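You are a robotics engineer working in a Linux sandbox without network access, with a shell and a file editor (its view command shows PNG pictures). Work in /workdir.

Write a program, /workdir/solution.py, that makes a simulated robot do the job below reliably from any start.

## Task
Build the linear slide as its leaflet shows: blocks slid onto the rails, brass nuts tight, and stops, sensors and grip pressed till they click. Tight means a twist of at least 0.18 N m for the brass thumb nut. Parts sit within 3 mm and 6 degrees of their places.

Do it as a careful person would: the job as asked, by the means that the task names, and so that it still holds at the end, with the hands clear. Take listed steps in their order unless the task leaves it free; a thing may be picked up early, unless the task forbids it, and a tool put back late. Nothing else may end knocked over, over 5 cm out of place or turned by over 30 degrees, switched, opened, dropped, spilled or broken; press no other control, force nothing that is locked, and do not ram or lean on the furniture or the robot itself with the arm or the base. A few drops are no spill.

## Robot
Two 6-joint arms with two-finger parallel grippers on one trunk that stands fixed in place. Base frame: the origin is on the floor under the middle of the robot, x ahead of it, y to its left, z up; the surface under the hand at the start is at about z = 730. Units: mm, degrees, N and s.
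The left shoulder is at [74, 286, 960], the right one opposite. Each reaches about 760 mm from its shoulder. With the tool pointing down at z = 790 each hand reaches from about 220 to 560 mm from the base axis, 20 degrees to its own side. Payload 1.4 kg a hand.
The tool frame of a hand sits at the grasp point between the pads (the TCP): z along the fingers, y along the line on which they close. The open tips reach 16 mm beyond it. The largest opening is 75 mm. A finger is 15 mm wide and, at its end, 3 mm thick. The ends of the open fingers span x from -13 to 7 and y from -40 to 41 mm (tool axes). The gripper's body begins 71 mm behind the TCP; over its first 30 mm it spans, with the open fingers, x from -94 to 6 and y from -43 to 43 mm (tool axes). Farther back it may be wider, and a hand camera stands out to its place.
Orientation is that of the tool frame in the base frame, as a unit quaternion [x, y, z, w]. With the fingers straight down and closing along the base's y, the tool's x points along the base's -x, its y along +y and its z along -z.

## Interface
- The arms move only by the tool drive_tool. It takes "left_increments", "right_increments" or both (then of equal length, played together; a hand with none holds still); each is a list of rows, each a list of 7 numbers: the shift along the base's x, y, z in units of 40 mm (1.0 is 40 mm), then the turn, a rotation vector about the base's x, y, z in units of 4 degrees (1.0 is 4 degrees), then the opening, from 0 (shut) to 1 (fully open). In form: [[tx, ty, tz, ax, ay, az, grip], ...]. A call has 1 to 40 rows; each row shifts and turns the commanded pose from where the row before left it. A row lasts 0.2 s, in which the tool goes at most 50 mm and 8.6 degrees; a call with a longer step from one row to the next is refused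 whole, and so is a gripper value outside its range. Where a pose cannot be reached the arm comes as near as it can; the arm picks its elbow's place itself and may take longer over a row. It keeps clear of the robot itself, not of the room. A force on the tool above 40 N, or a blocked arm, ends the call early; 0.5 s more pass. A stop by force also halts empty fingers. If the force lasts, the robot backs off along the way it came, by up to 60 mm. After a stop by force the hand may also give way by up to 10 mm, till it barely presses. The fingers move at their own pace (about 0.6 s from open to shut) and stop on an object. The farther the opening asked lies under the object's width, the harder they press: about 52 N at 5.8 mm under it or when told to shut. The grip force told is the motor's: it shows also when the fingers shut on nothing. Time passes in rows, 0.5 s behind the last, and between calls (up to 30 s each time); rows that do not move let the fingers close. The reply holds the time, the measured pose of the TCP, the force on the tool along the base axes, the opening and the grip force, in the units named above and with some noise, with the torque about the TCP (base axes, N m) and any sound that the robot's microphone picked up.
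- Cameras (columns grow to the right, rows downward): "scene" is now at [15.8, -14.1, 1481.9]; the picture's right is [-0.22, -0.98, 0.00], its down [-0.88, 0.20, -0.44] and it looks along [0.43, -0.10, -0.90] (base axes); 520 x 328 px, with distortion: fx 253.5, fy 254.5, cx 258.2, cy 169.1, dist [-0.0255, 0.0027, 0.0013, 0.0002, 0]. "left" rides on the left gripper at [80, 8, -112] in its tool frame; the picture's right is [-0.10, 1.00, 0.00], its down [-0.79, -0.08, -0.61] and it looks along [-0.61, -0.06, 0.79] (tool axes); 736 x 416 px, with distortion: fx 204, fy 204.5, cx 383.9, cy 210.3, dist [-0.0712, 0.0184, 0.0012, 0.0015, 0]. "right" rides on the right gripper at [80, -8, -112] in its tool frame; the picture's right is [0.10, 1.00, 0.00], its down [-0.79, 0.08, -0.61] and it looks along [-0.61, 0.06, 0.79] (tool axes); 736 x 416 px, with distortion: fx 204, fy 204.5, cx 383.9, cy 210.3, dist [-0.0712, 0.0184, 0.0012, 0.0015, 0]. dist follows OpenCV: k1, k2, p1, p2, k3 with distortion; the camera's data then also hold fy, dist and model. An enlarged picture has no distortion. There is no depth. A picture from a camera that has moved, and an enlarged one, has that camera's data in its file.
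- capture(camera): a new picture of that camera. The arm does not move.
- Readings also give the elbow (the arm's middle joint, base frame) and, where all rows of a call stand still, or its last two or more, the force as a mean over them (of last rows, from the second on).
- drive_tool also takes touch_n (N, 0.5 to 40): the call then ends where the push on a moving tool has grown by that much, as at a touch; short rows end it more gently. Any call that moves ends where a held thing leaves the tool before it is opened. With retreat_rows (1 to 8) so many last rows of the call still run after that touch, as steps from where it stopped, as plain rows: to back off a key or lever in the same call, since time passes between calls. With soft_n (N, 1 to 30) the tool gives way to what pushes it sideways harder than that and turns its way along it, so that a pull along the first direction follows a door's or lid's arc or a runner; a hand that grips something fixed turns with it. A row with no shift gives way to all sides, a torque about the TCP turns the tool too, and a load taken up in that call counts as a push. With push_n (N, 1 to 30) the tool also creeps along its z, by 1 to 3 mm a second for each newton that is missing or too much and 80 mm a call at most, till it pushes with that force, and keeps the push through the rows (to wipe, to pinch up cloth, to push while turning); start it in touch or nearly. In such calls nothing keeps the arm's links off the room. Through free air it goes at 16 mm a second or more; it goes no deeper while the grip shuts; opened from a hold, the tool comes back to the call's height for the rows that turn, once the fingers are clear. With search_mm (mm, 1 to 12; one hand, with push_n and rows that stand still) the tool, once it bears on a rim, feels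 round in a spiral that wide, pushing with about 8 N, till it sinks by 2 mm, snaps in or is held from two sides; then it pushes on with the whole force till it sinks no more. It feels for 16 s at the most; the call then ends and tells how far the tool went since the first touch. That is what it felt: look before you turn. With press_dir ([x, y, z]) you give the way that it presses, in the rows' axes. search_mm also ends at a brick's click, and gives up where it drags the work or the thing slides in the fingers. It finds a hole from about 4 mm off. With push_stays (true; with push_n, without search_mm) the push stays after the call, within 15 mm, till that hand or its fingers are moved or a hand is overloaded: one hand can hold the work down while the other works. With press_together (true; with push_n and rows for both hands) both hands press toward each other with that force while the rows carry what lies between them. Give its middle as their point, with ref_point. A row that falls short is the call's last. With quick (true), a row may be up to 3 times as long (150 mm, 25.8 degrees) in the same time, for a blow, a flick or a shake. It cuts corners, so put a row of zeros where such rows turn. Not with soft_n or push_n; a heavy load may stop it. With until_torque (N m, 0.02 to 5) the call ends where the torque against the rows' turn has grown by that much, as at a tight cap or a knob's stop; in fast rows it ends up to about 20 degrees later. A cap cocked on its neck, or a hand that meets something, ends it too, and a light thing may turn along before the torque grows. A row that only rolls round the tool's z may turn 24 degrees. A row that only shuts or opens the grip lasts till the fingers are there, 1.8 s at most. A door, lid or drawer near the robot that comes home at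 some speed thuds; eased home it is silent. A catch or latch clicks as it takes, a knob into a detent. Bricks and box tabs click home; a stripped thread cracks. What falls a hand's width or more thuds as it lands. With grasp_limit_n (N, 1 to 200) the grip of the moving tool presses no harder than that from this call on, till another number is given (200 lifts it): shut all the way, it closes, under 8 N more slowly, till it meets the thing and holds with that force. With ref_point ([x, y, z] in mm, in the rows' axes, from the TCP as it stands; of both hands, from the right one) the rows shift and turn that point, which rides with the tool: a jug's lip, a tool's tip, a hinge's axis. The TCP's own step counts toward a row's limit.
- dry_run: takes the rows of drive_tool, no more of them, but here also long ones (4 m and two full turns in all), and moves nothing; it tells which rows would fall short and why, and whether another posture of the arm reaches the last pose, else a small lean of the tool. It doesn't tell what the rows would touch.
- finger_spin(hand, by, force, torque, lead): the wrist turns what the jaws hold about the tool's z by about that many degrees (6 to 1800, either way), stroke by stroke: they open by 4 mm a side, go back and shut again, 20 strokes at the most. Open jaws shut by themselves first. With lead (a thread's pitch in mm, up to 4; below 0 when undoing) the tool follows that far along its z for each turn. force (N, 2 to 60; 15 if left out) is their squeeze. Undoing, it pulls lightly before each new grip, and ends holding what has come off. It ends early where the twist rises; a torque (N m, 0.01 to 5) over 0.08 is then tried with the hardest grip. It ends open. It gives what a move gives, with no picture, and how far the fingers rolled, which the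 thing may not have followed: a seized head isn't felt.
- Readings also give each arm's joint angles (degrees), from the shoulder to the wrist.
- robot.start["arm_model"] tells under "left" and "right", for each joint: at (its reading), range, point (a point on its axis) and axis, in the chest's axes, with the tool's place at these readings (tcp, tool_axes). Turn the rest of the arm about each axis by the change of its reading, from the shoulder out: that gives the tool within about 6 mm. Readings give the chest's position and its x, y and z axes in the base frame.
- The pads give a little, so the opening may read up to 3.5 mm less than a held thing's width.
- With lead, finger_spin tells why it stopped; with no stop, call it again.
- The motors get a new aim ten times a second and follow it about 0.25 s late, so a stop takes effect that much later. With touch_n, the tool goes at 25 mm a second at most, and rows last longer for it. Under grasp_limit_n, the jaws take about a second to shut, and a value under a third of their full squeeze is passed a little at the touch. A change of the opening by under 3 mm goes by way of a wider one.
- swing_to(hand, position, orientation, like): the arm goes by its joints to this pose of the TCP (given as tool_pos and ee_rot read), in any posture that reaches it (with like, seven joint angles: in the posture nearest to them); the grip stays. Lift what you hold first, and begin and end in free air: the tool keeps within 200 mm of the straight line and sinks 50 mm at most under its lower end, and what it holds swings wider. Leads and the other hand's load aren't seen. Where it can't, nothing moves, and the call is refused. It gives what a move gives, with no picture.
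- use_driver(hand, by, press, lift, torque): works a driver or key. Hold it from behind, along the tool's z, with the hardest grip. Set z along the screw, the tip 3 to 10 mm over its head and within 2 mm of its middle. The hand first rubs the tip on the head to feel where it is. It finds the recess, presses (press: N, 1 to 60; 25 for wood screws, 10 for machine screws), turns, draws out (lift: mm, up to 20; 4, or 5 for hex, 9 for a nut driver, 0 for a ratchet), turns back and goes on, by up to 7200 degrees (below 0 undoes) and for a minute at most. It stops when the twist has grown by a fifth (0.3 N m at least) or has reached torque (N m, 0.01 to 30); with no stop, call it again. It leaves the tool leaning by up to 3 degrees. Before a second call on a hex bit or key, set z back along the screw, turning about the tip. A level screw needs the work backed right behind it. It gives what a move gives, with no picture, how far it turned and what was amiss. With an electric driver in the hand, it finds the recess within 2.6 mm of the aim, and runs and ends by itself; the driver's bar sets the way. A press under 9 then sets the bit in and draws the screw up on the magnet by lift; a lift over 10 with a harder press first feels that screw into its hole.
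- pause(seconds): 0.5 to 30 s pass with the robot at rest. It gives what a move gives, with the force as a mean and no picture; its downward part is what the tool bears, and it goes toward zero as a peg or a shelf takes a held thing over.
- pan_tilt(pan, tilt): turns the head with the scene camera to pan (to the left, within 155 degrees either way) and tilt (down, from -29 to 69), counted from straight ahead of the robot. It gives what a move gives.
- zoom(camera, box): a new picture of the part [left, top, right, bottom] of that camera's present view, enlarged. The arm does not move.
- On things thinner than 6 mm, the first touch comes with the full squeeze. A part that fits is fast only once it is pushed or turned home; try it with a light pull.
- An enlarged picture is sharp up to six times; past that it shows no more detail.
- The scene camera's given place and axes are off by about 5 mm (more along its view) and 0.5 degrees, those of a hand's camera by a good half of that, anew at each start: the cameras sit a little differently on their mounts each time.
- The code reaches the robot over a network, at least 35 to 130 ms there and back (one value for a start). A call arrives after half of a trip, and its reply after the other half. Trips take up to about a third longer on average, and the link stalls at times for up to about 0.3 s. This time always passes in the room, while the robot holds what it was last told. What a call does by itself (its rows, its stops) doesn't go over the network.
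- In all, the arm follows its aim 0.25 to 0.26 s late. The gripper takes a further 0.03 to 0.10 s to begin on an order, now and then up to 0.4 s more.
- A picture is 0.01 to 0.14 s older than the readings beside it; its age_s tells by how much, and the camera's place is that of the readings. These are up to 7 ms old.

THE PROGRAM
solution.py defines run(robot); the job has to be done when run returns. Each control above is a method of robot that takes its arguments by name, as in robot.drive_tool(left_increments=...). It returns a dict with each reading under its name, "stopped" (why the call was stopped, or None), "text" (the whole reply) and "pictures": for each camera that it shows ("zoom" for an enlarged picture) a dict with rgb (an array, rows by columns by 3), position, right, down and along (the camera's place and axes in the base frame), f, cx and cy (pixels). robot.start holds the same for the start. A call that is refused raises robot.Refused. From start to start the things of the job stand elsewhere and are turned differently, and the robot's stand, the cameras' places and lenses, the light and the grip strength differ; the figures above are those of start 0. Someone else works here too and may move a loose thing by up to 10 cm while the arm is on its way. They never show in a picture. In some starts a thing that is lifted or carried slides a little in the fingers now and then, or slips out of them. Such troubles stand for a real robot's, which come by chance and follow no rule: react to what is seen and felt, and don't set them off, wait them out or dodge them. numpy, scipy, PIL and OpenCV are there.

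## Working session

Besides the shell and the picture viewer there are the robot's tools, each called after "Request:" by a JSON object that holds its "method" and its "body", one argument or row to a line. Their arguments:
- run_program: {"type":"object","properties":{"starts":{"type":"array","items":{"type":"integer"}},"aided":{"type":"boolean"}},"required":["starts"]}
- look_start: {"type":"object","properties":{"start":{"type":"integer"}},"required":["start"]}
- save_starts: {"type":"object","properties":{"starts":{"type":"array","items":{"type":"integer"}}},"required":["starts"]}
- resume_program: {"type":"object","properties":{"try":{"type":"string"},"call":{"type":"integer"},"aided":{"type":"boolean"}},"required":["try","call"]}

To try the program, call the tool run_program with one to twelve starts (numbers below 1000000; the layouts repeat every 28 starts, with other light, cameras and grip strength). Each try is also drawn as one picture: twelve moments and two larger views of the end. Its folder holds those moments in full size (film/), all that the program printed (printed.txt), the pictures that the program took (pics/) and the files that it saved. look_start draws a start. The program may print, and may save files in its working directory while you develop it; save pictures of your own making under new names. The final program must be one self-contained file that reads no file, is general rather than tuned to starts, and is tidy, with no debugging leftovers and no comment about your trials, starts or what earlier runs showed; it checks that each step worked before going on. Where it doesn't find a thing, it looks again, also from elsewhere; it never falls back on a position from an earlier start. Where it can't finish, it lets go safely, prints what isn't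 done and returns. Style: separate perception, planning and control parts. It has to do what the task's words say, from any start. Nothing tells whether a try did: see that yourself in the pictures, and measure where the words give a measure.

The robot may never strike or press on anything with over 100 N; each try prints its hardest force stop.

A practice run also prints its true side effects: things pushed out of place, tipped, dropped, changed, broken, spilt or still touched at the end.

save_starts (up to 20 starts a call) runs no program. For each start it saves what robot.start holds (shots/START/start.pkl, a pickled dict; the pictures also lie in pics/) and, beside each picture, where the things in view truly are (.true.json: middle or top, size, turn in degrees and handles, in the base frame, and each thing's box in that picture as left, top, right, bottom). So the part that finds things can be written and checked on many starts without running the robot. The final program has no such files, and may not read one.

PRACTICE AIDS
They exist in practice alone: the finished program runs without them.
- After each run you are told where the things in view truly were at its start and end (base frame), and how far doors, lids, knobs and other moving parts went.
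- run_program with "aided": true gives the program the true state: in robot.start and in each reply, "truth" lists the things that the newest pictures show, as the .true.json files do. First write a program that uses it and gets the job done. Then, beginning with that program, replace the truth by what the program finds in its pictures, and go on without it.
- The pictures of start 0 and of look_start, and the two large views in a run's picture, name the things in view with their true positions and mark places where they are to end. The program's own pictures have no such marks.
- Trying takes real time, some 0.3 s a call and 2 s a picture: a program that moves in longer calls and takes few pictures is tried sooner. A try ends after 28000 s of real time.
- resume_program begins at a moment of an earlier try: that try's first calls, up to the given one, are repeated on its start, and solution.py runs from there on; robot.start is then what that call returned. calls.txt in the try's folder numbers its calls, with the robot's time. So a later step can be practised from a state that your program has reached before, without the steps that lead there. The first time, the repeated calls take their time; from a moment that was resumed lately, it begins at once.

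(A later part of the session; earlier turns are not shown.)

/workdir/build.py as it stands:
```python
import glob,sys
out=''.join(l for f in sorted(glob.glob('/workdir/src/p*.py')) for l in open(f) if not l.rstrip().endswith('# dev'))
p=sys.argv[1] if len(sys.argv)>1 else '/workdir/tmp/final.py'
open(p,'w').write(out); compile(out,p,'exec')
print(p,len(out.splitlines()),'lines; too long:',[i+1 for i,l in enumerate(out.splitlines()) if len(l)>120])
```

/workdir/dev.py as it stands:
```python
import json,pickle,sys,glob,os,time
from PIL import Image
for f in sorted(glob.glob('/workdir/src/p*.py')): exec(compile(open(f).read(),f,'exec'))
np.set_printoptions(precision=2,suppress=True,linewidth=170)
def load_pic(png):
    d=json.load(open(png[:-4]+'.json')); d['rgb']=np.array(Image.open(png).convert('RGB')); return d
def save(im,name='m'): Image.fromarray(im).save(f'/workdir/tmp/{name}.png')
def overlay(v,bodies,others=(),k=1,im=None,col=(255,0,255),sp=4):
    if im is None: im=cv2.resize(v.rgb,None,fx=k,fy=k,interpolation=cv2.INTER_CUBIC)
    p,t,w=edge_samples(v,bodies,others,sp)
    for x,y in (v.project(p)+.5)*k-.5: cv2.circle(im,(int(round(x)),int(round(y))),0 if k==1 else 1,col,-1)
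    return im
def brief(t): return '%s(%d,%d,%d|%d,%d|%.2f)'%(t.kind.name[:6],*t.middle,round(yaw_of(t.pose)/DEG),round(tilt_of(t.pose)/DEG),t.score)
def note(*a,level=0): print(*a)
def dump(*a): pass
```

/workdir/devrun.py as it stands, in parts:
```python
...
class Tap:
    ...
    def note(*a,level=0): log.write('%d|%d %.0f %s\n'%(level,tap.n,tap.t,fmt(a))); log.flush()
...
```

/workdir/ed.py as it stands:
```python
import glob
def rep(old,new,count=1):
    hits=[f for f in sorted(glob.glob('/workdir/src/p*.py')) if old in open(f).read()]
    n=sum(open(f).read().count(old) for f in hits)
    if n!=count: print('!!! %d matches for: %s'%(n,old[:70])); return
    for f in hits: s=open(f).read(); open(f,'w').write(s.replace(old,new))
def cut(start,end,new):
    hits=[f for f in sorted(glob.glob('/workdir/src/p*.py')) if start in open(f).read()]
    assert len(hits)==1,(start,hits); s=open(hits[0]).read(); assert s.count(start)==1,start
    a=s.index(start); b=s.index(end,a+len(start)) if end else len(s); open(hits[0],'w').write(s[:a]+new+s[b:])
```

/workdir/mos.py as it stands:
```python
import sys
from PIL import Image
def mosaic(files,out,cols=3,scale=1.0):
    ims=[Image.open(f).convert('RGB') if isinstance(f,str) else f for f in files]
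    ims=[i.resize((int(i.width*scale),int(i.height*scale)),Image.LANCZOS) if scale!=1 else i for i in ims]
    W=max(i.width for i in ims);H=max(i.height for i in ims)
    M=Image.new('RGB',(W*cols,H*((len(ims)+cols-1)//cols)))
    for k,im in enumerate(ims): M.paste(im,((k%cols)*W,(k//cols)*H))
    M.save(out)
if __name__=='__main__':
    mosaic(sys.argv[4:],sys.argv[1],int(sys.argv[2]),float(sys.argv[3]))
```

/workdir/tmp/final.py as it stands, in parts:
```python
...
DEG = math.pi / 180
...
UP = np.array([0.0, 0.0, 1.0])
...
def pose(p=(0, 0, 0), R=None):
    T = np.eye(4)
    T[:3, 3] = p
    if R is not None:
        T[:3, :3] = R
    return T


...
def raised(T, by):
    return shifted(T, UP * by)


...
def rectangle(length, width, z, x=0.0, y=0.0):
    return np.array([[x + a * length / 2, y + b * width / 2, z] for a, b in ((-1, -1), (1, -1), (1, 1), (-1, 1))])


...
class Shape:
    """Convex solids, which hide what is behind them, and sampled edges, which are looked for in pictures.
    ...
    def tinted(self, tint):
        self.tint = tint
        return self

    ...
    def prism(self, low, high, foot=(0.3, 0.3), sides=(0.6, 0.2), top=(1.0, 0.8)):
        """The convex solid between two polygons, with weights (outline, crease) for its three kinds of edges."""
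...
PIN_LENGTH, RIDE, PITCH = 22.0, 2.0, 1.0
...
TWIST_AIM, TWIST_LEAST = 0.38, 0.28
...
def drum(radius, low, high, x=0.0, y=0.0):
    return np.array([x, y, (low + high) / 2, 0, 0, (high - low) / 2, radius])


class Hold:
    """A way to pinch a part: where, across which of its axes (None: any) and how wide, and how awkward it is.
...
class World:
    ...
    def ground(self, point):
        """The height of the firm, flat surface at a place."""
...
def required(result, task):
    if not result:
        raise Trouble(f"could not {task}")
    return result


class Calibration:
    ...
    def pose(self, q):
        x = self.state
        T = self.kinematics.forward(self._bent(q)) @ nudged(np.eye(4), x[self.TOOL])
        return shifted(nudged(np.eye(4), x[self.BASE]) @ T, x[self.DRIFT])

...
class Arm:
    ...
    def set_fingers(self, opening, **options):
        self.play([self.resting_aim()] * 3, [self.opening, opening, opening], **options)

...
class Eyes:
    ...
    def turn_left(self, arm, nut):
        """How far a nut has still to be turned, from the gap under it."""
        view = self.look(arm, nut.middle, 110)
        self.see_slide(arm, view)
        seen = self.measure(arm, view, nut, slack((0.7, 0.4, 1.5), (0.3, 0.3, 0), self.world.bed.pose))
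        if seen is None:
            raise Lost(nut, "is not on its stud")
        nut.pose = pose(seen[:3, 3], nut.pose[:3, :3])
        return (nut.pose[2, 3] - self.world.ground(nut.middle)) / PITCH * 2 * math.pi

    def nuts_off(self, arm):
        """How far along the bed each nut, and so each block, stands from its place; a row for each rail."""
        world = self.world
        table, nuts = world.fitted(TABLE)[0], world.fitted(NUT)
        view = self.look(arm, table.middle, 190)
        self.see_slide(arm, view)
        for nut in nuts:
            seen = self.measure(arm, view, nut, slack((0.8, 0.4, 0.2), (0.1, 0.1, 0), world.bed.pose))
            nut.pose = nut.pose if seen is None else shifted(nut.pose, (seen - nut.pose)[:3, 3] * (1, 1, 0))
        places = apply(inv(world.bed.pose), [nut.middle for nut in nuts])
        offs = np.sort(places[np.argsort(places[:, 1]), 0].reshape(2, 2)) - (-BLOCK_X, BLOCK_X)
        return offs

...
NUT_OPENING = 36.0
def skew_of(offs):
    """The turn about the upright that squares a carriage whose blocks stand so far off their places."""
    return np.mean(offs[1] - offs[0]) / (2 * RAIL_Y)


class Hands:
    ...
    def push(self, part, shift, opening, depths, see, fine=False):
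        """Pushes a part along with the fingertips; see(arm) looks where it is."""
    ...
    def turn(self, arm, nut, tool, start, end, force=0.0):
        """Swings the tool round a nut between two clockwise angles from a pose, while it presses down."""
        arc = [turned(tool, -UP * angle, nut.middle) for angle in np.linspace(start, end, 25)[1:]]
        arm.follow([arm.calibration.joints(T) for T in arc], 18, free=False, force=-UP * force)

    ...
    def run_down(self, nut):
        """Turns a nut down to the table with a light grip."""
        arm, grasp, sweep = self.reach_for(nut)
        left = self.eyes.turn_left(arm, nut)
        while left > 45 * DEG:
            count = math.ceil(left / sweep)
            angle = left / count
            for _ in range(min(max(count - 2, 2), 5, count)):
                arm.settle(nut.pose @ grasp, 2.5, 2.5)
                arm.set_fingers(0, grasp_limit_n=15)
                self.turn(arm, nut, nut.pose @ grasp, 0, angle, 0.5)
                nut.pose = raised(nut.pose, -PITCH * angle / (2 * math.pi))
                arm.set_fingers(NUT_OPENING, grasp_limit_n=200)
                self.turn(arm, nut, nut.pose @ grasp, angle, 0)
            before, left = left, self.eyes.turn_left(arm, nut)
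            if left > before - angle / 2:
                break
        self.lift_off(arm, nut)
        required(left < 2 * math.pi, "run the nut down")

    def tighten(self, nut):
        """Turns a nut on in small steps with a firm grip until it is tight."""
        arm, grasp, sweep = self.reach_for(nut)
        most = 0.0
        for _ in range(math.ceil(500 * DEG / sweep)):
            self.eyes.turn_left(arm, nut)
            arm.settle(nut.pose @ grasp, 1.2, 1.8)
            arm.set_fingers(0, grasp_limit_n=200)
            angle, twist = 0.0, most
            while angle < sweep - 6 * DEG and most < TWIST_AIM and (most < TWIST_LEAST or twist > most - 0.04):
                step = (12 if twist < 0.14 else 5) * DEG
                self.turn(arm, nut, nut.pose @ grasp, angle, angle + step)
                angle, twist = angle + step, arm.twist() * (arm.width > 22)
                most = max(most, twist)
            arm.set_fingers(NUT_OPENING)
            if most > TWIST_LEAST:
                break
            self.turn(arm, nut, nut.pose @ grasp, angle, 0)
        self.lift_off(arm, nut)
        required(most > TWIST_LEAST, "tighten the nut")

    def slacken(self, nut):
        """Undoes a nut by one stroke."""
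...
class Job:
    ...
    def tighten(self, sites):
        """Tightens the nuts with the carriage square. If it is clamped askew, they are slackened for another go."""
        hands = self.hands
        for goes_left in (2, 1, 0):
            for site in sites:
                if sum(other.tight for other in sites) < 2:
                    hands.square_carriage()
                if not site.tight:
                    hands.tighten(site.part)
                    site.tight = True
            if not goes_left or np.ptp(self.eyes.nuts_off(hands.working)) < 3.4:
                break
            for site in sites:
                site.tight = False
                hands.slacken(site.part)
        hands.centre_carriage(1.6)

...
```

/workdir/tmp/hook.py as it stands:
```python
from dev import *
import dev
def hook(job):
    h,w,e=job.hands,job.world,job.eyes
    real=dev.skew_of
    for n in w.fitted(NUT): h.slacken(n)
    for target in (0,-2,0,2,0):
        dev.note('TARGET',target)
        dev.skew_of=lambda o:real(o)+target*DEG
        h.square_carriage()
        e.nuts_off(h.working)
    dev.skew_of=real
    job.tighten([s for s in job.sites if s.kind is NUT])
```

```bash
cd /workdir; ./L 036_start18 1224 1236 'see|measure|square' | cut -c1-120; cat show.py | head -40; python show.py 036_start18 1231
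```

```text
1224 2046 see bed 7 0.93 493 [-0.29 -0.1 -0.2] [0.0 -0.0 -0.0] chi 1
1224 2046 see table 1 0.98 195 [-0.02 0.0 0.2] [-0.0 0.0 -0.6] chi 2
1224 2046 measure nut 0.19 36 [0.01 -0.3 0.0] [0. 0. -0.]
1224 2046 measure nut 0.92 84 [-0.11 -0.4 0.0] [-0. 0. 0.]
1224 2046 measure nut 0.75 55 [0.15 -0.1 -0.0] [0. -0. 0.]
1224 2046 measure nut 0.97 105 [0.06 0.1 -0.0] [-0. -0. 0.]
1224 2046 square [2.03 1.76 1.4 1.5] 1.5 0.05
1227 2050 see bed 7 0.92 558 [-0.56 -1.4 -0.3] [-0.1 0.0 -0.1] chi 2
1227 2050 see table 1 0.98 230 [-0.16 0.0 0.2] [-0.0 0. -0.2] chi 2
1227 2050 measure nut 0.74 61 [-0.28 -1.2 0.1] [0. -0. -0.]
1227 2050 measure nut 0.82 98 [0.1 -0.16 0.0] [-0. 0. -0.]
1227 2050 measure nut 0.77 65 [0.3 -0.66 0.0] [0. 0. 0.]
1227 2050 measure nut 0.84 100 [0.19 0.3 -0.] [-0. 0. 0.]
1227 2050 square [1.72 2.22 1.4 3.0] 1.6 -0.15
1228 2050 see bed 7 0.92 555 [0.06 -0.0 -0.1] [-0.0 0. 0.] chi 1
1228 2050 see table 1 0.96 232 [-0.02 0.1 0.1] [-0.0 0. -0.0] chi 1
1228 2050 measure nut 0.74 60 [-0.25 -1.3 0.1] [0. -0. -0.]
1228 2050 measure nut 0.86 98 [0.13 -0.1 -0.0] [0. 0. -0.]
1228 2050 measure nut 0.77 67 [0.29 -0.5 0.0] [0. 0. 0.]
1228 2050 measure nut 0.84 102 [0.17 0.2 -0.0] [0. -0. 0.]
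1228 2050 square [1.64 2.04 1.4 3.0] 1.6 -0.16
1231 2052 see bed 7 0.92 554 [0.03 0.7 -1.0] [0.0 0.0 0.0] chi 8
1231 2052 see table 1 0.96 233 [-0.01 0.1 0.1] [-0.0 0. 0.0] chi 1
1231 2052 measure nut 0.79 64 [-0.26 -1.4 0.1] [0. -0. 0.]
1231 2052 measure nut 0.86 99 [0.16 -0.0 -0.0] [0. 0. 0.]
1231 2052 measure nut 0.84 69 [0.33 -0.7 0.0] [0. 0. 0.]
1231 2052 measure nut 0.85 103 [0.14 0.3 -0.0] [-0. -0. 0.]
1231 2052 square [1.57 2.21 1.3 3.0] 1.5 -0.14
1233 2054 see bed 7 0.91 533 [0.29 -0.4 0.3] [-0.0 -0.0 0.0] chi 1
1233 2054 see table 1 0.97 207 [-0. 0.12 0.2] [-0.0 0. -0.0] chi 2
1233 2054 measure nut 0.46 43 [-0.1 -0.62 0.0] [0. 0. -0.]
1233 2054 measure nut 0.90 97 [-0.01 -0.3 0.0] [-0. 0. -0.]
1233 2054 measure nut 0.85 58 [0.26 -0.4 0.0] [0. -0. 0.]
1233 2054 measure nut 0.88 100 [0.22 0.1 0.0] [0. -0. 0.]
1233 2054 square [1.88 1.91 1.5 1.6] 1.5 -0.15
"""show.py run_dir call... : overlays of the fits at these calls"""
from dev import *
import devrun
from mos import mosaic
@functools.lru_cache(None)
def pics(d):
    P=sorted((int(os.path.basename(p).split('_')[0]),p) for p in glob.glob(d+'/pics/*.png')); P=[p for n,p in P if n]
    C=[int(l.split()[0]) for l in open(d+'/calls.txt') if l.split()[3] in('zoom','capture')]
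    return dict(zip(C[::-1],P[::-1]))
def load(d,f):
    a=devrun.get(f); n=int(os.path.basename(f)[:4]); a[0].rgb=np.array(Image.open(pics(d)[n]).convert('RGB')); return a
if __name__=='__main__':
    d=glob.glob('runs/'+sys.argv[1])[0]; ims=[]
    for n in map(int,sys.argv[2:]):
        im=np.array(Image.open(pics(d)[n]).convert('RGB')); im=(255*(im/255.)**.7).astype(np.uint8)
        for f in glob.glob(d+'/v/%04d_*.pkl'%n):
            a=load(d,f)
            if len(a)>2: overlay(a[0],a[1],a[2]+[Body(gripper_shape(round(a[4])),a[3])],im=im,col=(0,255,255) if 'held' in f else (255,255,0) if 'meas' in f else (255,0,255))
        cv2.putText(im,str(n),(5,18),0,.6,(255,255,255),2); ims.append(Image.fromarray(im))
    mosaic(ims,'tmp/m.png',2 if len(ims)>1 else 1)
```

View /workdir/tmp/m.png

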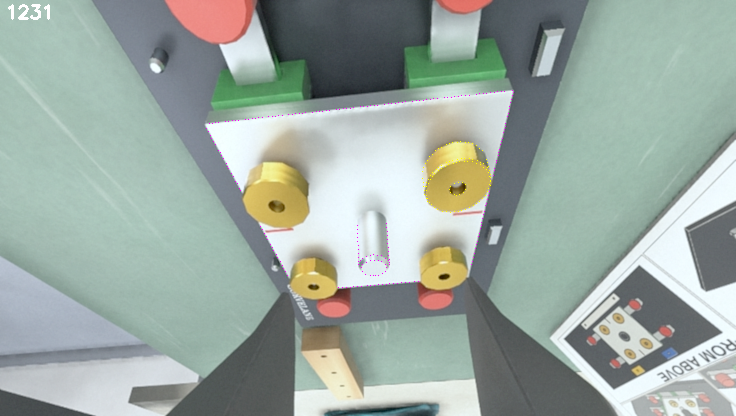

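```bash
cd /workdir; cat > tmp/e.py <<'E'
from ed import *
cut('''        nut.pose = pose(seen[:3, 3], nut.pose[:3, :3])''','''    def nuts_off(''','''        gap = seen[2, 3] - self.world.ground(nut.middle)
        nut.pose = pose(seen[:3, 3] + max(-gap, 0) * UP, nut.pose[:3, :3])
        note(" gap %.2f" % gap)  # dev
        return gap / PITCH * 2 * math.pi

''')
rep('''        required(most > TWIST_LEAST, "tighten the nut")
''','''        required(most > TWIST_LEAST, "tighten the nut")
        nut.pose = raised(nut.pose, self.world.ground(nut.middle) - nut.pose[2, 3])
''')
rep('''        self.turn(arm, nut, nut.pose @ grasp, angle, 0)
        arm.set_fingers(NUT_OPENING)
''','''        self.turn(arm, nut, nut.pose @ grasp, angle, 0)
        nut.pose = raised(nut.pose, PITCH * angle / (2 * math.pi))
        arm.set_fingers(NUT_OPENING)
''')
rep('''np.ptp(self.eyes.nuts_off(hands.working)) < 3.4:''','''abs(skew_of(self.eyes.nuts_off(hands.working))) < 1.8 * DEG:''')
E
PYTHONPATH=. python tmp/e.py; python build.py; for n in $(python build.py | grep -o '\[.*\]' | tr -d '[],'); do sed -n ${n}p tmp/final.py; done; sed -n '/def ground/,/^$/p' src/p4_find.py; ./L 031_start24 340 460 'SITE|TROUBLE|LEG|search|HEARD'
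```

```text
/workdir/tmp/final.py 2815 lines; too long: [354, 497, 1091, 1556, 2670]
    shape = Shape().prism(rectangle(330, 170, top - plate), rectangle(330, 170, top), foot=(0.2, 0.2), top=(1, 0.5)).tinted(0)
GRIP = Kind("grip", 1, "grey dim dark", 0, grip_shape(), [drum(13, 0, 26)], [Hold((0, 0, 13), "y", 26)], [ON_END, ON_HEAD])
    best = max((fitted(placed(view, world, kind, rest, yaw, pixel)) for rest in kind.rests for yaw in kind.yaws(rest, 30)),
        swirl = [full + np.r_[0, 0, 0, math.cos(a), math.sin(a), 0] * wiggle for a in np.arange(0, 12.6, 1.05) if wiggle]
                self.hands.push(block, world.bed.pose[:3, 0] * (goal - x), 0, (11 if entering else 5.5,), see, not entering)
    def ground(self, point):
        """The height of the firm, flat surface at a place."""
        level = MAT_Z
        for thing in (self.bed, self.holder, *self.fitted(TABLE)):
            if thing is not None and thing.covers(point):
                level = max(level, thing.middle[2] + thing.kind.volumes[0][5])
        return level

344 446 search right []
344 446 SITE block [-28.2 -36. 16.]
344 446 LEG block(676,-223,740|101,0|0.91) right site cost 7.5 hold [0. 0. 33.] None head 41 30 lean 45 45 [423.64 208.8 744.]
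404 527 SITE block [28.2 -36. 16.]
419 541 search left []
424 548 search right []
429 558 search left []
434 567 search right []
439 576 search left []
444 584 search right []
449 592 search left []
454 602 search right []
454 602 TROUBLE could not find a block
454 602 SITE block [28.2 -36. 16.]
```

```bash
cd /workdir; sed -n 1084,1096p tmp/final.py; cat > tmp/e.py <<'E'
from ed import *
rep('''    shape = Shape().prism(rectangle(330, 170, top - plate), rectangle(330, 170, top), foot=(0.2, 0.2), top=(1, 0.5)).tinted(0)
''','''    shape = Shape().prism(rectangle(330, 170, top - plate), rectangle(330, 170, top), foot=(0.2, 0.2), top=(1, 0.5))
    shape.tinted(0)
''')
rep('''[drum(13, 0, 26)], [Hold((0, 0, 13), "y", 26)]''','''[drum(13, 0, 26)],
            [Hold((0, 0, 13), "y", 26)]''')
rep('''        swirl = [full + np.r_[0, 0, 0, math.cos(a), math.sin(a), 0] * wiggle for a in np.arange(0, 12.6, 1.05) if wiggle]
''','''        angles = np.arange(0, 720 if wiggle else 0, 60) * DEG
        swirl = [full + np.r_[0, 0, 0, math.cos(angle), math.sin(angle), 0] * wiggle for angle in angles]
''')
rep('''                self.hands.push(block, world.bed.pose[:3, 0] * (goal - x), 0, (11 if entering else 5.5,), see, not entering)
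''','''                depth = 11 if entering else 5.5
                self.hands.push(block, world.bed.pose[:3, 0] * (goal - x), 0, [depth], see, fine=not entering)
''')
E
PYTHONPATH=. python tmp/e.py; python build.py; rm tmp/hook.py tmp/resume.txt; cat dev.py | head -20
```

```text
        fit = locate(view, [guess], others, guess.middle, slack((2.5, 2.5, 1), (0.5, 0.5, 9)))
        return Thing(kind, fit.motion @ at, fit.support * fit.good(0))

    kind, pixel = part.kind, view.project(part.middle)
    least = max(fitted(part.pose).score + 0.1, 0.86)
    if len(kind.rests) == 1 or least > 0.99:
        return None
    best = max((fitted(placed(view, world, kind, rest, yaw, pixel)) for rest in kind.rests for yaw in kind.yaws(rest, 30)),
               key=lambda rival: rival.score - 0.04 * (tilt_of(rival.pose) > 0.3))
    return best.pose if best.score > least else None


class Finder:
/workdir/tmp/final.py 2819 lines; too long: [1093]
import json,pickle,sys,glob,os,time
from PIL import Image
for f in sorted(glob.glob('/workdir/src/p*.py')): exec(compile(open(f).read(),f,'exec'))
np.set_printoptions(precision=2,suppress=True,linewidth=170)
def load_pic(png):
    d=json.load(open(png[:-4]+'.json')); d['rgb']=np.array(Image.open(png).convert('RGB')); return d
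def save(im,name='m'): Image.fromarray(im).save(f'/workdir/tmp/{name}.png')
def overlay(v,bodies,others=(),k=1,im=None,col=(255,0,255),sp=4):
    if im is None: im=cv2.resize(v.rgb,None,fx=k,fy=k,interpolation=cv2.INTER_CUBIC)
    p,t,w=edge_samples(v,bodies,others,sp)
    for x,y in (v.project(p)+.5)*k-.5: cv2.circle(im,(int(round(x)),int(round(y))),0 if k==1 else 1,col,-1)
    return im
def brief(t): return '%s(%d,%d,%d|%d,%d|%.2f)'%(t.kind.name[:6],*t.middle,round(yaw_of(t.pose)/DEG),round(tilt_of(t.pose)/DEG),t.score)
def note(*a,level=0): print(*a)
def dump(*a): pass
```

Request:
{"method": "run_program", "body": {
  "starts": [24,25,27,28,29,31,32,33,34,35,37,38]
}}

```text
start 24: the program ran to its end; ended at 1608 s after 1143 calls; force stops 0; side effects: ls stop3 on the floor; picture: runs/037_start24/film.png
truly, at the start (base frame, mm): slide bed middle [455.0, 78.0, 742.0], turned -90.0 degrees; slide rail middle [326.0, 44.0, 737.0], turned -94.0 degrees; slide rail middle [247.0, 109.0, 737.0], turned 103.0 degrees; runner block middle [488.0, -137.0, 751.0], turned -93.0 degrees; runner block middle [515.0, -217.0, 751.0], turned -114.0 degrees; runner block middle [669.0, -221.0, 751.0], turned 101.0 degrees; runner block middle [504.0, -304.0, 751.0], turned -3.0 degrees; slide table middle [475.0, 396.0, 748.0], turned -127.0 degrees; white scale bar middle [294.0, 309.0, 737.0], turned 56.0 degrees; brass thumb nut middle [316.0, -104.0, 737.0], turned 173.0 degrees; red end stop middle [280.0, -148.0, 749.0], turned -4.0 degrees; brass thumb nut middle [454.0, -203.0, 737.0], turned 66.0 degrees; red end stop middle [436.0, -157.0, 749.0], turned 92.0 degrees; brass thumb nut middle [236.0, -95.0, 737.0], turned -148.0 degrees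; red end stop middle [612.0, -177.0, 749.0], turned 104.0 degrees; brass thumb nut middle [312.0, -194.0, 737.0], turned -4.0 degrees
truly, at the end (base frame, mm): slide bed middle [455.0, 78.0, 742.0], turned -90.0 degrees; slide rail middle [419.0, 78.0, 751.0], turned -90.0 degrees; slide rail middle [491.0, 78.0, 751.0], turned 90.0 degrees; runner block middle [491.0, 105.0, 767.0], turned -90.0 degrees; runner block middle [419.0, 106.0, 767.0], turned -89.0 degrees; runner block middle [418.0, 50.0, 767.0], turned 90.0 degrees; runner block middle [491.0, 49.0, 767.0], turned 90.0 degrees; slide table middle [475.0, 396.0, 748.0], turned -127.0 degrees; white scale bar middle [294.0, 309.0, 737.0], turned 56.0 degrees; brass thumb nut middle [316.0, -104.0, 737.0], turned 173.0 degrees; red end stop middle [491.0, 164.0, 755.0], turned 41.0 degrees; brass thumb nut middle [454.0, -203.0, 737.0], turned 66.0 degrees; red end stop middle [419.0, 164.0, 755.0], turned -137.0 degrees; brass thumb nut middle [236.0, -95.0, 737.0], turned -148.0 degrees; red end stop middle [491.0, -8.0, 755.0], turned 90.0 degrees; brass thumb nut middle [312.0, -194.0, 737.0], turned -4.0 degrees
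Stopped: could not find a stop
Not done: stops, table, nuts, grip, sensors, scale bar
calls 1143 sim 1608 real 1533

start 25: the program ran to its end; ended at 2001 s after 1157 calls; force stops 0; side effects: none; picture: runs/037_start25/film.png
truly, at the start (base frame, mm): slide bed middle [505.0, 128.0, 742.0], turned -90.0 degrees; slide rail middle [378.0, 127.0, 737.0], turned -90.0 degrees; slide rail middle [268.0, 141.0, 737.0], turned -87.0 degrees; runner block middle [589.0, -95.0, 751.0], turned 103.0 degrees; runner block middle [598.0, -281.0, 751.0], turned -39.0 degrees; runner block middle [347.0, -87.0, 751.0], turned 18.0 degrees; runner block middle [500.0, -161.0, 751.0], turned -61.0 degrees; slide table middle [567.0, 409.0, 748.0], turned 2.0 degrees; white scale bar middle [444.0, 383.0, 737.0], turned -94.0 degrees; brass thumb nut middle [278.0, -40.0, 737.0], turned 8.0 degrees; red end stop middle [639.0, -29.0, 749.0], turned 179.0 degrees; brass thumb nut middle [320.0, -228.0, 737.0], turned 14.0 degrees; red end stop middle [726.0, -85.0, 749.0], turned 2.0 degrees; brass thumb nut middle [584.0, -215.0, 737.0], turned 159.0 degrees; red end stop middle [374.0, -175.0, 749.0], turned -99.0 degrees; brass thumb nut middle [490.0, -94.0, 737.0], turned -106.0 degrees
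truly, at the end (base frame, mm): slide bed middle [505.0, 128.0, 742.0], turned -90.0 degrees; slide rail middle [469.0, 128.0, 751.0], turned -90.0 degrees; slide rail middle [541.0, 128.0, 751.0], turned -90.0 degrees; runner block middle [470.0, 98.0, 767.0], turned 90.0 degrees; runner block middle [541.0, 99.0, 767.0], turned 90.0 degrees; runner block middle [542.0, 156.0, 767.0], turned -91.0 degrees; runner block middle [470.0, 157.0, 767.0], turned -91.0 degrees; slide table middle [505.0, 128.0, 786.0], turned -89.0 degrees; white scale bar middle [432.0, 128.0, 751.0], turned -90.0 degrees; brass thumb nut middle [542.0, 156.0, 783.0], turned 91.0 degrees; red end stop middle [541.0, 42.0, 755.0], turned -151.0 degrees; brass thumb nut middle [470.0, 157.0, 783.0], turned 88.0 degrees; red end stop middle [469.0, 42.0, 755.0], turned 32.0 degrees; brass thumb nut middle [470.0, 98.0, 783.0], turned -156.0 degrees; red end stop middle [541.0, 214.0, 755.0], turned -98.0 degrees; brass thumb nut middle [541.0, 99.0, 783.0], turned -55.0 degrees
The slide is built.
calls 1157 sim 2001 real 2528

start 27: the program ran to its end; ended at 254 s after 140 calls; force stops 0; side effects: none; picture: runs/037_start27/film.png
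truly, at the start (base frame, mm): slide bed middle [405.0, 128.0, 742.0], turned -90.0 degrees; slide rail middle [266.0, 131.0, 737.0], turned -90.0 degrees; slide rail middle [200.0, 101.0, 737.0], turned -96.0 degrees; runner block middle [493.0, -91.0, 751.0], turned -67.0 degrees; runner block middle [555.0, -226.0, 751.0], turned -39.0 degrees; runner block middle [460.0, -172.0, 751.0], turned -63.0 degrees; runner block middle [614.0, -150.0, 751.0], turned -25.0 degrees; slide table middle [569.0, 463.0, 748.0], turned 43.0 degrees; white scale bar middle [275.0, 368.0, 737.0], turned -79.0 degrees; brass thumb nut middle [215.0, -100.0, 737.0], turned -105.0 degrees; red end stop middle [377.0, -161.0, 749.0], turned -53.0 degrees; brass thumb nut middle [188.0, -159.0, 737.0], turned -83.0 degrees; red end stop middle [429.0, -100.0, 749.0], turned -47.0 degrees; brass thumb nut middle [246.0, -203.0, 737.0], turned 110.0 degrees; red end stop middle [277.0, -59.0, 749.0], turned 30.0 degrees; brass thumb nut middle [277.0, -11.0, 737.0], turned 172.0 degrees
truly, at the end (base frame, mm): slide bed middle [405.0, 128.0, 742.0], turned -90.0 degrees; slide rail middle [441.0, 128.0, 751.0], turned -90.0 degrees; slide rail middle [176.0, 150.0, 737.0], turned -94.0 degrees; runner block middle [493.0, -91.0, 751.0], turned -67.0 degrees; runner block middle [555.0, -226.0, 751.0], turned -39.0 degrees; runner block middle [460.0, -172.0, 751.0], turned -63.0 degrees; runner block middle [614.0, -150.0, 751.0], turned -25.0 degrees; slide table middle [569.0, 463.0, 748.0], turned 43.0 degrees; white scale bar middle [275.0, 368.0, 737.0], turned -79.0 degrees; brass thumb nut middle [215.0, -100.0, 737.0], turned -105.0 degrees; red end stop middle [377.0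, -161.0, 749.0], turned -53.0 degrees; brass thumb nut middle [188.0, -159.0, 737.0], turned -83.0 degrees; red end stop middle [429.0, -100.0, 749.0], turned -47.0 degrees; brass thumb nut middle [246.0, -203.0, 737.0], turned 110.0 degrees; red end stop middle [277.0, -59.0, 749.0], turned 30.0 degrees; brass thumb nut middle [277.0, -11.0, 737.0], turned 172.0 degrees
Stopped: found no way to bring the rail to its place
Not done: rails, blocks, stops, table, nuts, grip, sensors, scale bar
calls 140 sim 253 real 451

start 28: the program ran to its end; ended at 2241 s after 1281 calls; force stops 1, the hardest at 40 N; side effects: none; picture: runs/037_start28/film.png
truly, at the start (base frame, mm): slide bed middle [405.0, -22.0, 742.0], turned -90.0 degrees; slide rail middle [267.0, 9.0, 737.0], turned -92.0 degrees; slide rail middle [206.0, 18.0, 737.0], turned 88.0 degrees; runner block middle [544.0, -361.0, 751.0], turned -56.0 degrees; runner block middle [275.0, -369.0, 751.0], turned -86.0 degrees; runner block middle [516.0, -262.0, 751.0], turned -65.0 degrees; runner block middle [211.0, -414.0, 751.0], turned -8.0 degrees; slide table middle [407.0, 314.0, 748.0], turned 89.0 degrees; white scale bar middle [315.0, 252.0, 737.0], turned 82.0 degrees; brass thumb nut middle [186.0, -352.0, 737.0], turned 160.0 degrees; red end stop middle [205.0, -253.0, 742.0], turned -63.0 degrees; brass thumb nut middle [205.0, -158.0, 737.0], turned 125.0 degrees; red end stop middle [390.0, -335.0, 749.0], turned -37.0 degrees; brass thumb nut middle [219.0, -223.0, 737.0], turned 167.0 degrees; red end stop middle [207.0, -311.0, 749.0], turned -73.0 degrees; brass thumb nut middle [449.0, -298.0, 737.0], turned 144.0 degrees
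truly, at the end (base frame, mm): slide bed middle [405.0, -22.0, 742.0], turned -90.0 degrees; slide rail middle [441.0, -22.0, 751.0], turned -90.0 degrees; slide rail middle [370.0, -22.0, 751.0], turned 90.0 degrees; runner block middle [441.0, 7.0, 767.0], turned 90.0 degrees; runner block middle [369.0, 5.0, 767.0], turned 90.0 degrees; runner block middle [441.0, -51.0, 767.0], turned 90.0 degrees; runner block middle [370.0, -51.0, 767.0], turned 89.0 degrees; slide table middle [405.0, -23.0, 786.0], turned 90.0 degrees; white scale bar middle [333.0, -22.0, 751.0], turned -90.0 degrees; brass thumb nut middle [370.0, -51.0, 783.0], turned 105.0 degrees; red end stop middle [369.0, -108.0, 755.0], turned 32.0 degrees; brass thumb nut middle [369.0, 5.0, 783.0], turned 123.0 degrees; red end stop middle [441.0, -108.0, 755.0], turned -7.0 degrees; brass thumb nut middle [441.0, -51.0, 783.0], turned -54.0 degrees; red end stop middle [369.0, 64.0, 755.0], turned 135.0 degrees; brass thumb nut middle [441.0, 7.0, 783.0], turned -110.0 degrees
The slide is built.
calls 1281 sim 2241 real 2559

start 29: the program ran to its end; ended at 2065 s after 1157 calls; force stops 0; side effects: none; picture: runs/037_start29/film.png
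truly, at the start (base frame, mm): slide bed middle [405.0, 28.0, 742.0], turned -90.0 degrees; slide rail middle [179.0, 202.0, 737.0], turned -93.0 degrees; slide rail middle [219.0, 152.0, 737.0], turned -89.0 degrees; runner block middle [503.0, -176.0, 751.0], turned 175.0 degrees; runner block middle [588.0, -229.0, 751.0], turned -13.0 degrees; runner block middle [432.0, -207.0, 751.0], turned -75.0 degrees; runner block middle [198.0, -55.0, 751.0], turned 164.0 degrees; slide table middle [420.0, 346.0, 748.0], turned -80.0 degrees; white scale bar middle [322.0, 347.0, 737.0], turned -91.0 degrees; brass thumb nut middle [196.0, -378.0, 737.0], turned -75.0 degrees; red end stop middle [182.0, -213.0, 749.0], turned 132.0 degrees; brass thumb nut middle [265.0, -137.0, 737.0], turned -31.0 degrees; red end stop middle [414.0, -291.0, 749.0], turned 2.0 degrees; brass thumb nut middle [253.0, -268.0, 737.0], turned -107.0 degrees; red end stop middle [512.0, -259.0, 749.0], turned 156.0 degrees; brass thumb nut middle [273.0, -216.0, 737.0], turned -17.0 degrees
truly, at the end (base frame, mm): slide bed middle [405.0, 28.0, 742.0], turned -90.0 degrees; slide rail middle [369.0, 28.0, 751.0], turned -90.0 degrees; slide rail middle [441.0, 28.0, 751.0], turned -90.0 degrees; runner block middle [441.0, 57.0, 767.0], turned -91.0 degrees; runner block middle [370.0, 56.0, 767.0], turned 90.0 degrees; runner block middle [441.0, -1.0, 767.0], turned 89.0 degrees; runner block middle [369.0, -1.0, 767.0], turned -91.0 degrees; slide table middle [405.0, 28.0, 786.0], turned -90.0 degrees; white scale bar middle [332.0, 28.0, 751.0], turned -90.0 degrees; brass thumb nut middle [369.0, -1.0, 783.0], turned 48.0 degrees; red end stop middle [369.0, -58.0, 755.0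], turned -121.0 degrees; brass thumb nut middle [441.0, 57.0, 783.0], turned 61.0 degrees; red end stop middle [441.0, -58.0, 755.0], turned 32.0 degrees; brass thumb nut middle [370.0, 56.0, 783.0], turned -59.0 degrees; red end stop middle [369.0, 114.0, 755.0], turned -158.0 degrees; brass thumb nut middle [441.0, -1.0, 783.0], turned 30.0 degrees
The slide is built.
calls 1157 sim 2065 real 2337

start 31: the program ran to its end; ended at 2085 s after 1267 calls; force stops 0; side effects: none; picture: runs/037_start31/film.png
truly, at the start (base frame, mm): slide bed middle [505.0, 78.0, 742.0], turned -90.0 degrees; slide rail middle [379.0, 26.0, 737.0], turned -89.0 degrees; slide rail middle [310.0, 39.0, 737.0], turned -106.0 degrees; runner block middle [566.0, -180.0, 751.0], turned -83.0 degrees; runner block middle [723.0, -242.0, 751.0], turned -93.0 degrees; runner block middle [496.0, -133.0, 751.0], turned -95.0 degrees; runner block middle [628.0, -271.0, 751.0], turned -63.0 degrees; slide table middle [646.0, 382.0, 748.0], turned 39.0 degrees; white scale bar middle [422.0, 374.0, 737.0], turned 118.0 degrees; brass thumb nut middle [365.0, -130.0, 737.0], turned -23.0 degrees; red end stop middle [456.0, -299.0, 753.0], turned 45.0 degrees; brass thumb nut middle [374.0, -182.0, 737.0], turned 55.0 degrees; red end stop middle [328.0, -279.0, 749.0], turned 89.0 degrees; brass thumb nut middle [299.0, -191.0, 737.0], turned 109.0 degrees; red end stop middle [377.0, -248.0, 749.0], turned -156.0 degrees; brass thumb nut middle [656.0, -179.0, 737.0], turned 34.0 degrees
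truly, at the end (base frame, mm): slide bed middle [505.0, 78.0, 742.0], turned -90.0 degrees; slide rail middle [541.0, 78.0, 751.0], turned -90.0 degrees; slide rail middle [469.0, 78.0, 751.0], turned -90.0 degrees; runner block middle [541.0, 49.0, 767.0], turned -90.0 degrees; runner block middle [470.0, 49.0, 767.0], turned -91.0 degrees; runner block middle [541.0, 105.0, 767.0], turned -91.0 degrees; runner block middle [469.0, 107.0, 767.0], turned -91.0 degrees; slide table middle [506.0, 77.0, 786.0], turned 89.0 degrees; white scale bar middle [433.0, 78.0, 751.0], turned -90.0 degrees; brass thumb nut middle [469.0, 107.0, 783.0], turned 71.0 degrees; red end stop middle [469.0, 164.0, 755.0], turned 120.0 degrees; brass thumb nut middle [541.0, 49.0, 783.0], turned 99.0 degrees; red end stop middle [469.0, -8.0, 755.0], turned 119.0 degrees; brass thumb nut middle [541.0, 105.0, 783.0], turned 100.0 degrees; red end stop middle [541.0, 164.0, 755.0], turned -157.0 degrees; brass thumb nut middle [470.0, 49.0, 783.0], turned 64.0 degrees
The slide is built.
calls 1267 sim 2085 real 2564

start 32: the program ran to its end; ended at 1991 s after 1146 calls; force stops 0; side effects: none; picture: runs/037_start32/film.png
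truly, at the start (base frame, mm): slide bed middle [455.0, 128.0, 742.0], turned -90.0 degrees; slide rail middle [311.0, 114.0, 737.0], turned -86.0 degrees; slide rail middle [270.0, 67.0, 737.0], turned -88.0 degrees; runner block middle [582.0, -94.0, 751.0], turned -89.0 degrees; runner block middle [546.0, -195.0, 751.0], turned -78.0 degrees; runner block middle [486.0, -100.0, 751.0], turned -158.0 degrees; runner block middle [476.0, -214.0, 751.0], turned -93.0 degrees; slide table middle [504.0, 375.0, 748.0], turned -7.0 degrees; white scale bar middle [330.0, 433.0, 737.0], turned 118.0 degrees; brass thumb nut middle [309.0, -141.0, 737.0], turned -179.0 degrees; red end stop middle [584.0, 35.0, 749.0], turned -87.0 degrees; brass thumb nut middle [328.0, -48.0, 737.0], turned -115.0 degrees; red end stop middle [358.0, -202.0, 753.0], turned 156.0 degrees; brass thumb nut middle [280.0, -70.0, 737.0], turned 96.0 degrees; brass thumb nut middle [279.0, -191.0, 737.0], turned -23.0 degrees; red end stop middle [261.0, -132.0, 749.0], turned 6.0 degrees
truly, at the end (base frame, mm): slide bed middle [455.0, 128.0, 742.0], turned -90.0 degrees; slide rail middle [419.0, 128.0, 751.0], turned -90.0 degrees; slide rail middle [491.0, 129.0, 751.0], turned -90.0 degrees; runner block middle [420.0, 101.0, 767.0], turned -90.0 degrees; runner block middle [419.0, 157.0, 767.0], turned -91.0 degrees; runner block middle [491.0, 158.0, 767.0], turned -91.0 degrees; runner block middle [492.0, 101.0, 767.0], turned -90.0 degrees; slide table middle [456.0, 129.0, 786.0], turned -90.0 degrees; white scale bar middle [382.0, 128.0, 751.0], turned -90.0 degrees; brass thumb nut middle [492.0, 101.0, 783.0], turned 166.0 degrees; red end stop middle [419.0, 214.0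, 755.0], turned -117.0 degrees; brass thumb nut middle [419.0, 157.0, 783.0], turned -11.0 degrees; red end stop middle [491.0, 42.0, 755.0], turned -176.0 degrees; brass thumb nut middle [491.0, 158.0, 783.0], turned 175.0 degrees; red end stop middle [419.0, 42.0, 755.0], turned 49.0 degrees; brass thumb nut middle [420.0, 101.0, 783.0], turned 54.0 degrees
The slide is built.
calls 1146 sim 1991 real 2345

start 33: the program ran to its end; ended at 1691 s after 956 calls; force stops 0; side effects: none; picture: runs/037_start33/film.png
truly, at the start (base frame, mm): slide bed middle [405.0, 28.0, 742.0], turned -90.0 degrees; slide rail middle [257.0, 1.0, 737.0], turned 88.0 degrees; slide rail middle [217.0, 36.0, 737.0], turned -91.0 degrees; runner block middle [498.0, -191.0, 751.0], turned -78.0 degrees; runner block middle [589.0, -285.0, 751.0], turned 59.0 degrees; runner block middle [409.0, -255.0, 751.0], turned 102.0 degrees; runner block middle [410.0, -341.0, 751.0], turned -78.0 degrees; slide table middle [261.0, 273.0, 748.0], turned 80.0 degrees; white scale bar middle [330.0, 429.0, 737.0], turned -9.0 degrees; brass thumb nut middle [185.0, -129.0, 737.0], turned 138.0 degrees; red end stop middle [484.0, -370.0, 749.0], turned 12.0 degrees; brass thumb nut middle [224.0, -237.0, 737.0], turned 10.0 degrees; red end stop middle [259.0, -163.0, 749.0], turned -177.0 degrees; brass thumb nut middle [194.0, -322.0, 737.0], turned -39.0 degrees; red end stop middle [173.0, -7.0, 749.0], turned 114.0 degrees; brass thumb nut middle [246.0, -305.0, 737.0], turned -118.0 degrees
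truly, at the end (base frame, mm): slide bed middle [405.0, 28.0, 742.0], turned -90.0 degrees; slide rail middle [441.0, 28.0, 751.0], turned 90.0 degrees; slide rail middle [369.0, 28.0, 751.0], turned -90.0 degrees; runner block middle [369.0, 0.0, 767.0], turned -91.0 degrees; runner block middle [441.0, 57.0, 767.0], turned 89.0 degrees; runner block middle [369.0, 58.0, 767.0], turned -91.0 degrees; runner block middle [440.0, 0.0, 767.0], turned 89.0 degrees; slide table middle [405.0, 29.0, 786.0], turned 90.0 degrees; white scale bar middle [330.0, 429.0, 737.0], turned -9.0 degrees; brass thumb nut middle [272.0, -109.0, 740.0], turned 76.0 degrees; red end stop middle [441.0, -58.0, 755.0], turned 56.0 degrees; brass thumb nut middle [440.0, 0.0, 783.0], turned 2.0 degrees; red end stop middle [441.0, 114.0, 755.0], turned -133.0 degrees; brass thumb nut middle [369.0, 58.0, 783.0], turned 169.0 degrees; red end stop middle [369.0, 114.0, 755.0], turned -81.0 degrees; brass thumb nut middle [441.0, 57.0, 783.0], turned 42.0 degrees
Stopped: the nut is not where it was seen
Not done: nuts, grip, sensors, scale bar
calls 956 sim 1691 real 1900

start 34: the program ran to its end; ended at 2592 s after 1675 calls; force stops 0; side effects: none; picture: runs/037_start34/film.png
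truly, at the start (base frame, mm): slide bed middle [555.0, 78.0, 742.0], turned -90.0 degrees; slide rail middle [430.0, 133.0, 737.0], turned -85.0 degrees; slide rail middle [341.0, 188.0, 737.0], turned 82.0 degrees; runner block middle [560.0, -227.0, 751.0], turned 77.0 degrees; runner block middle [631.0, -262.0, 751.0], turned 63.0 degrees; runner block middle [427.0, -267.0, 751.0], turned -87.0 degrees; runner block middle [406.0, -116.0, 751.0], turned -129.0 degrees; slide table middle [648.0, 365.0, 748.0], turned 83.0 degrees; white scale bar middle [520.0, 371.0, 737.0], turned 104.0 degrees; brass thumb nut middle [379.0, 14.0, 737.0], turned -66.0 degrees; red end stop middle [626.0, -161.0, 749.0], turned 53.0 degrees; brass thumb nut middle [325.0, 44.0, 737.0], turned -160.0 degrees; red end stop middle [339.0, -307.0, 749.0], turned -5.0 degrees; brass thumb nut middle [430.0, -17.0, 737.0], turned 179.0 degrees; red end stop middle [725.0, -165.0, 749.0], turned 14.0 degrees; brass thumb nut middle [341.0, -181.0, 737.0], turned -60.0 degrees
truly, at the end (base frame, mm): slide bed middle [554.0, 78.0, 742.0], turned -90.0 degrees; slide rail middle [591.0, 78.0, 751.0], turned -90.0 degrees; slide rail middle [518.0, 78.0, 751.0], turned 90.0 degrees; runner block middle [518.0, 107.0, 767.0], turned -90.0 degrees; runner block middle [591.0, 49.0, 767.0], turned 89.0 degrees; runner block middle [519.0, 50.0, 767.0], turned -89.0 degrees; runner block middle [591.0, 105.0, 767.0], turned -91.0 degrees; slide table middle [554.0, 78.0, 786.0], turned 89.0 degrees; white scale bar middle [482.0, 78.0, 751.0], turned -90.0 degrees; brass thumb nut middle [518.0, 107.0, 783.0], turned 29.0 degrees; red end stop middle [590.0, -8.0, 755.0], turned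 74.0 degrees; brass thumb nut middle [591.0, 105.0, 783.0], turned -123.0 degrees; red end stop middle [519.0, 164.0, 755.0], turned 86.0 degrees; brass thumb nut middle [519.0, 50.0, 783.0], turned -134.0 degrees; red end stop middle [518.0, -8.0, 755.0], turned 58.0 degrees; brass thumb nut middle [591.0, 49.0, 783.0], turned 14.0 degrees
The slide is built.
calls 1675 sim 2592 real 3058

start 35: the program ran to its end; ended at 1763 s after 1055 calls; force stops 0; side effects: none; picture: runs/037_start35/film.png
truly, at the start (base frame, mm): slide bed middle [470.0, -83.0, 742.0], turned 88.0 degrees; slide rail middle [334.0, 24.0, 737.0], turned -91.0 degrees; slide rail middle [231.0, -1.0, 737.0], turned -94.0 degrees; runner block middle [732.0, -407.0, 751.0], turned -141.0 degrees; runner block middle [269.0, -387.0, 751.0], turned 128.0 degrees; runner block middle [532.0, -427.0, 751.0], turned 24.0 degrees; runner block middle [450.0, -417.0, 751.0], turned -99.0 degrees; slide table middle [629.0, 284.0, 748.0], turned -73.0 degrees; white scale bar middle [430.0, 241.0, 737.0], turned 106.0 degrees; brass thumb nut middle [665.0, -298.0, 737.0], turned 106.0 degrees; red end stop middle [284.0, -441.0, 749.0], turned -119.0 degrees; brass thumb nut middle [266.0, -196.0, 737.0], turned 130.0 degrees; red end stop middle [429.0, -306.0, 749.0], turned 72.0 degrees; brass thumb nut middle [329.0, -247.0, 737.0], turned -135.0 degrees; red end stop middle [516.0, -297.0, 749.0], turned -59.0 degrees; brass thumb nut middle [590.0, -302.0, 737.0], turned -110.0 degrees
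truly, at the end (base frame, mm): slide bed middle [470.0, -83.0, 742.0], turned 88.0 degrees; slide rail middle [434.0, -81.0, 751.0], turned -92.0 degrees; slide rail middle [506.0, -84.0, 751.0], turned -92.0 degrees; runner block middle [433.0, -111.0, 767.0], turned -92.0 degrees; runner block middle [435.0, -54.0, 767.0], turned -93.0 degrees; runner block middle [507.0, -56.0, 767.0], turned 87.0 degrees; runner block middle [505.0, -112.0, 767.0], turned 87.0 degrees; slide table middle [470.0, -82.0, 786.0], turned -91.0 degrees; white scale bar middle [430.0, 241.0, 737.0], turned 106.0 degrees; brass thumb nut middle [665.0, -298.0, 737.0], turned 106.0 degrees; red end stop middle [431.0, -168.0, 755.0], turned 178.0 degrees; brass thumb nut middle [505.0, -112.0, 784.0], turned -109.0 degrees; red end stop middle [509.0, 2.0, 755.0], turned 101.0 degrees; brass thumb nut middle [507.0, -56.0, 784.0], turned 72.0 degrees; red end stop middle [503.0, -170.0, 755.0], turned -46.0 degrees; brass thumb nut middle [435.0, -54.0, 783.0], turned -44.0 degrees
Stopped: the nut is not where it was seen
Not done: nuts, grip, sensors, scale bar
calls 1055 sim 1763 real 2100

start 37: the program ran to its end; ended at 2053 s after 1163 calls; force stops 0; side effects: none; picture: runs/037_start37/film.png
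truly, at the start (base frame, mm): slide bed middle [455.0, -22.0, 742.0], turned -90.0 degrees; slide rail middle [333.0, -54.0, 737.0], turned -85.0 degrees; slide rail middle [256.0, -11.0, 737.0], turned 70.0 degrees; runner block middle [241.0, -176.0, 751.0], turned 176.0 degrees; runner block middle [522.0, -307.0, 751.0], turned 25.0 degrees; runner block middle [444.0, -237.0, 751.0], turned 89.0 degrees; runner block middle [465.0, -383.0, 751.0], turned 90.0 degrees; slide table middle [524.0, 323.0, 748.0], turned -136.0 degrees; white scale bar middle [336.0, 253.0, 737.0], turned 50.0 degrees; brass thumb nut middle [223.0, -243.0, 737.0], turned -26.0 degrees; brass thumb nut middle [274.0, -273.0, 737.0], turned 83.0 degrees; red end stop middle [293.0, -274.0, 742.0], turned -36.0 degrees; brass thumb nut middle [297.0, -341.0, 737.0], turned -11.0 degrees; red end stop middle [346.0, -370.0, 749.0], turned -122.0 degrees; brass thumb nut middle [231.0, -356.0, 737.0], turned -113.0 degrees; red end stop middle [643.0, -271.0, 749.0], turned -44.0 degrees
truly, at the end (base frame, mm): slide bed middle [455.0, -22.0, 742.0], turned -90.0 degrees; slide rail middle [419.0, -22.0, 751.0], turned -90.0 degrees; slide rail middle [491.0, -22.0, 751.0], turned 90.0 degrees; runner block middle [420.0, -50.0, 767.0], turned -91.0 degrees; runner block middle [491.0, 7.0, 767.0], turned 90.0 degrees; runner block middle [419.0, 7.0, 767.0], turned 89.0 degrees; runner block middle [491.0, -51.0, 767.0], turned -90.0 degrees; slide table middle [456.0, -22.0, 786.0], turned -91.0 degrees; white scale bar middle [382.0, -22.0, 751.0], turned -90.0 degrees; brass thumb nut middle [420.0, -50.0, 783.0], turned 151.0 degrees; red end stop middle [491.0, -108.0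, 755.0], turned 47.0 degrees; brass thumb nut middle [491.0, -51.0, 783.0], turned 99.0 degrees; red end stop middle [419.0, -108.0, 755.0], turned 28.0 degrees; brass thumb nut middle [491.0, 7.0, 783.0], turned 111.0 degrees; red end stop middle [491.0, 64.0, 755.0], turned -62.0 degrees; brass thumb nut middle [419.0, 7.0, 783.0], turned 68.0 degrees
The slide is built.
calls 1163 sim 2053 real 2491

start 38: the program ran to its end; ended at 2082 s after 1183 calls; force stops 0; side effects: none; picture: runs/037_start38/film.png
truly, at the start (base frame, mm): slide bed middle [405.0, 28.0, 742.0], turned -90.0 degrees; slide rail middle [277.0, 4.0, 737.0], turned -96.0 degrees; slide rail middle [215.0, 52.0, 737.0], turned -101.0 degrees; runner block middle [635.0, -312.0, 751.0], turned 41.0 degrees; runner block middle [247.0, -258.0, 751.0], turned 112.0 degrees; runner block middle [398.0, -236.0, 751.0], turned -92.0 degrees; runner block middle [265.0, -181.0, 751.0], turned 1.0 degrees; slide table middle [316.0, 350.0, 748.0], turned 61.0 degrees; white scale bar middle [307.0, 234.0, 737.0], turned 8.0 degrees; brass thumb nut middle [532.0, -184.0, 737.0], turned -72.0 degrees; red end stop middle [479.0, -243.0, 749.0], turned 177.0 degrees; brass thumb nut middle [193.0, -91.0, 737.0], turned 56.0 degrees; red end stop middle [549.0, -106.0, 749.0], turned -65.0 degrees; brass thumb nut middle [528.0, -295.0, 737.0], turned 157.0 degrees; red end stop middle [422.0, -339.0, 749.0], turned 178.0 degrees; brass thumb nut middle [463.0, -173.0, 737.0], turned 131.0 degrees
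truly, at the end (base frame, mm): slide bed middle [405.0, 28.0, 742.0], turned -90.0 degrees; slide rail middle [441.0, 28.0, 751.0], turned -90.0 degrees; slide rail middle [369.0, 28.0, 751.0], turned -90.0 degrees; runner block middle [442.0, 58.0, 767.0], turned 89.0 degrees; runner block middle [369.0, -2.0, 767.0], turned -90.0 degrees; runner block middle [442.0, 1.0, 767.0], turned -90.0 degrees; runner block middle [369.0, 57.0, 767.0], turned 90.0 degrees; slide table middle [405.0, 28.0, 786.0], turned 91.0 degrees; white scale bar middle [333.0, 28.0, 751.0], turned -90.0 degrees; brass thumb nut middle [442.0, 58.0, 783.0], turned -12.0 degrees; red end stop middle [369.0, 114.0, 755.0], turned -138.0 degrees; brass thumb nut middle [369.0, 57.0, 783.0], turned -136.0 degrees; red end stop middle [369.0, -58.0, 755.0], turned -95.0 degrees; brass thumb nut middle [369.0, -2.0, 783.0], turned 69.0 degrees; red end stop middle [441.0, -58.0, 755.0], turned -152.0 degrees; brass thumb nut middle [442.0, 1.0, 783.0], turned -170.0 degrees
The slide is built.
calls 1183 sim 2082 real 2458
```

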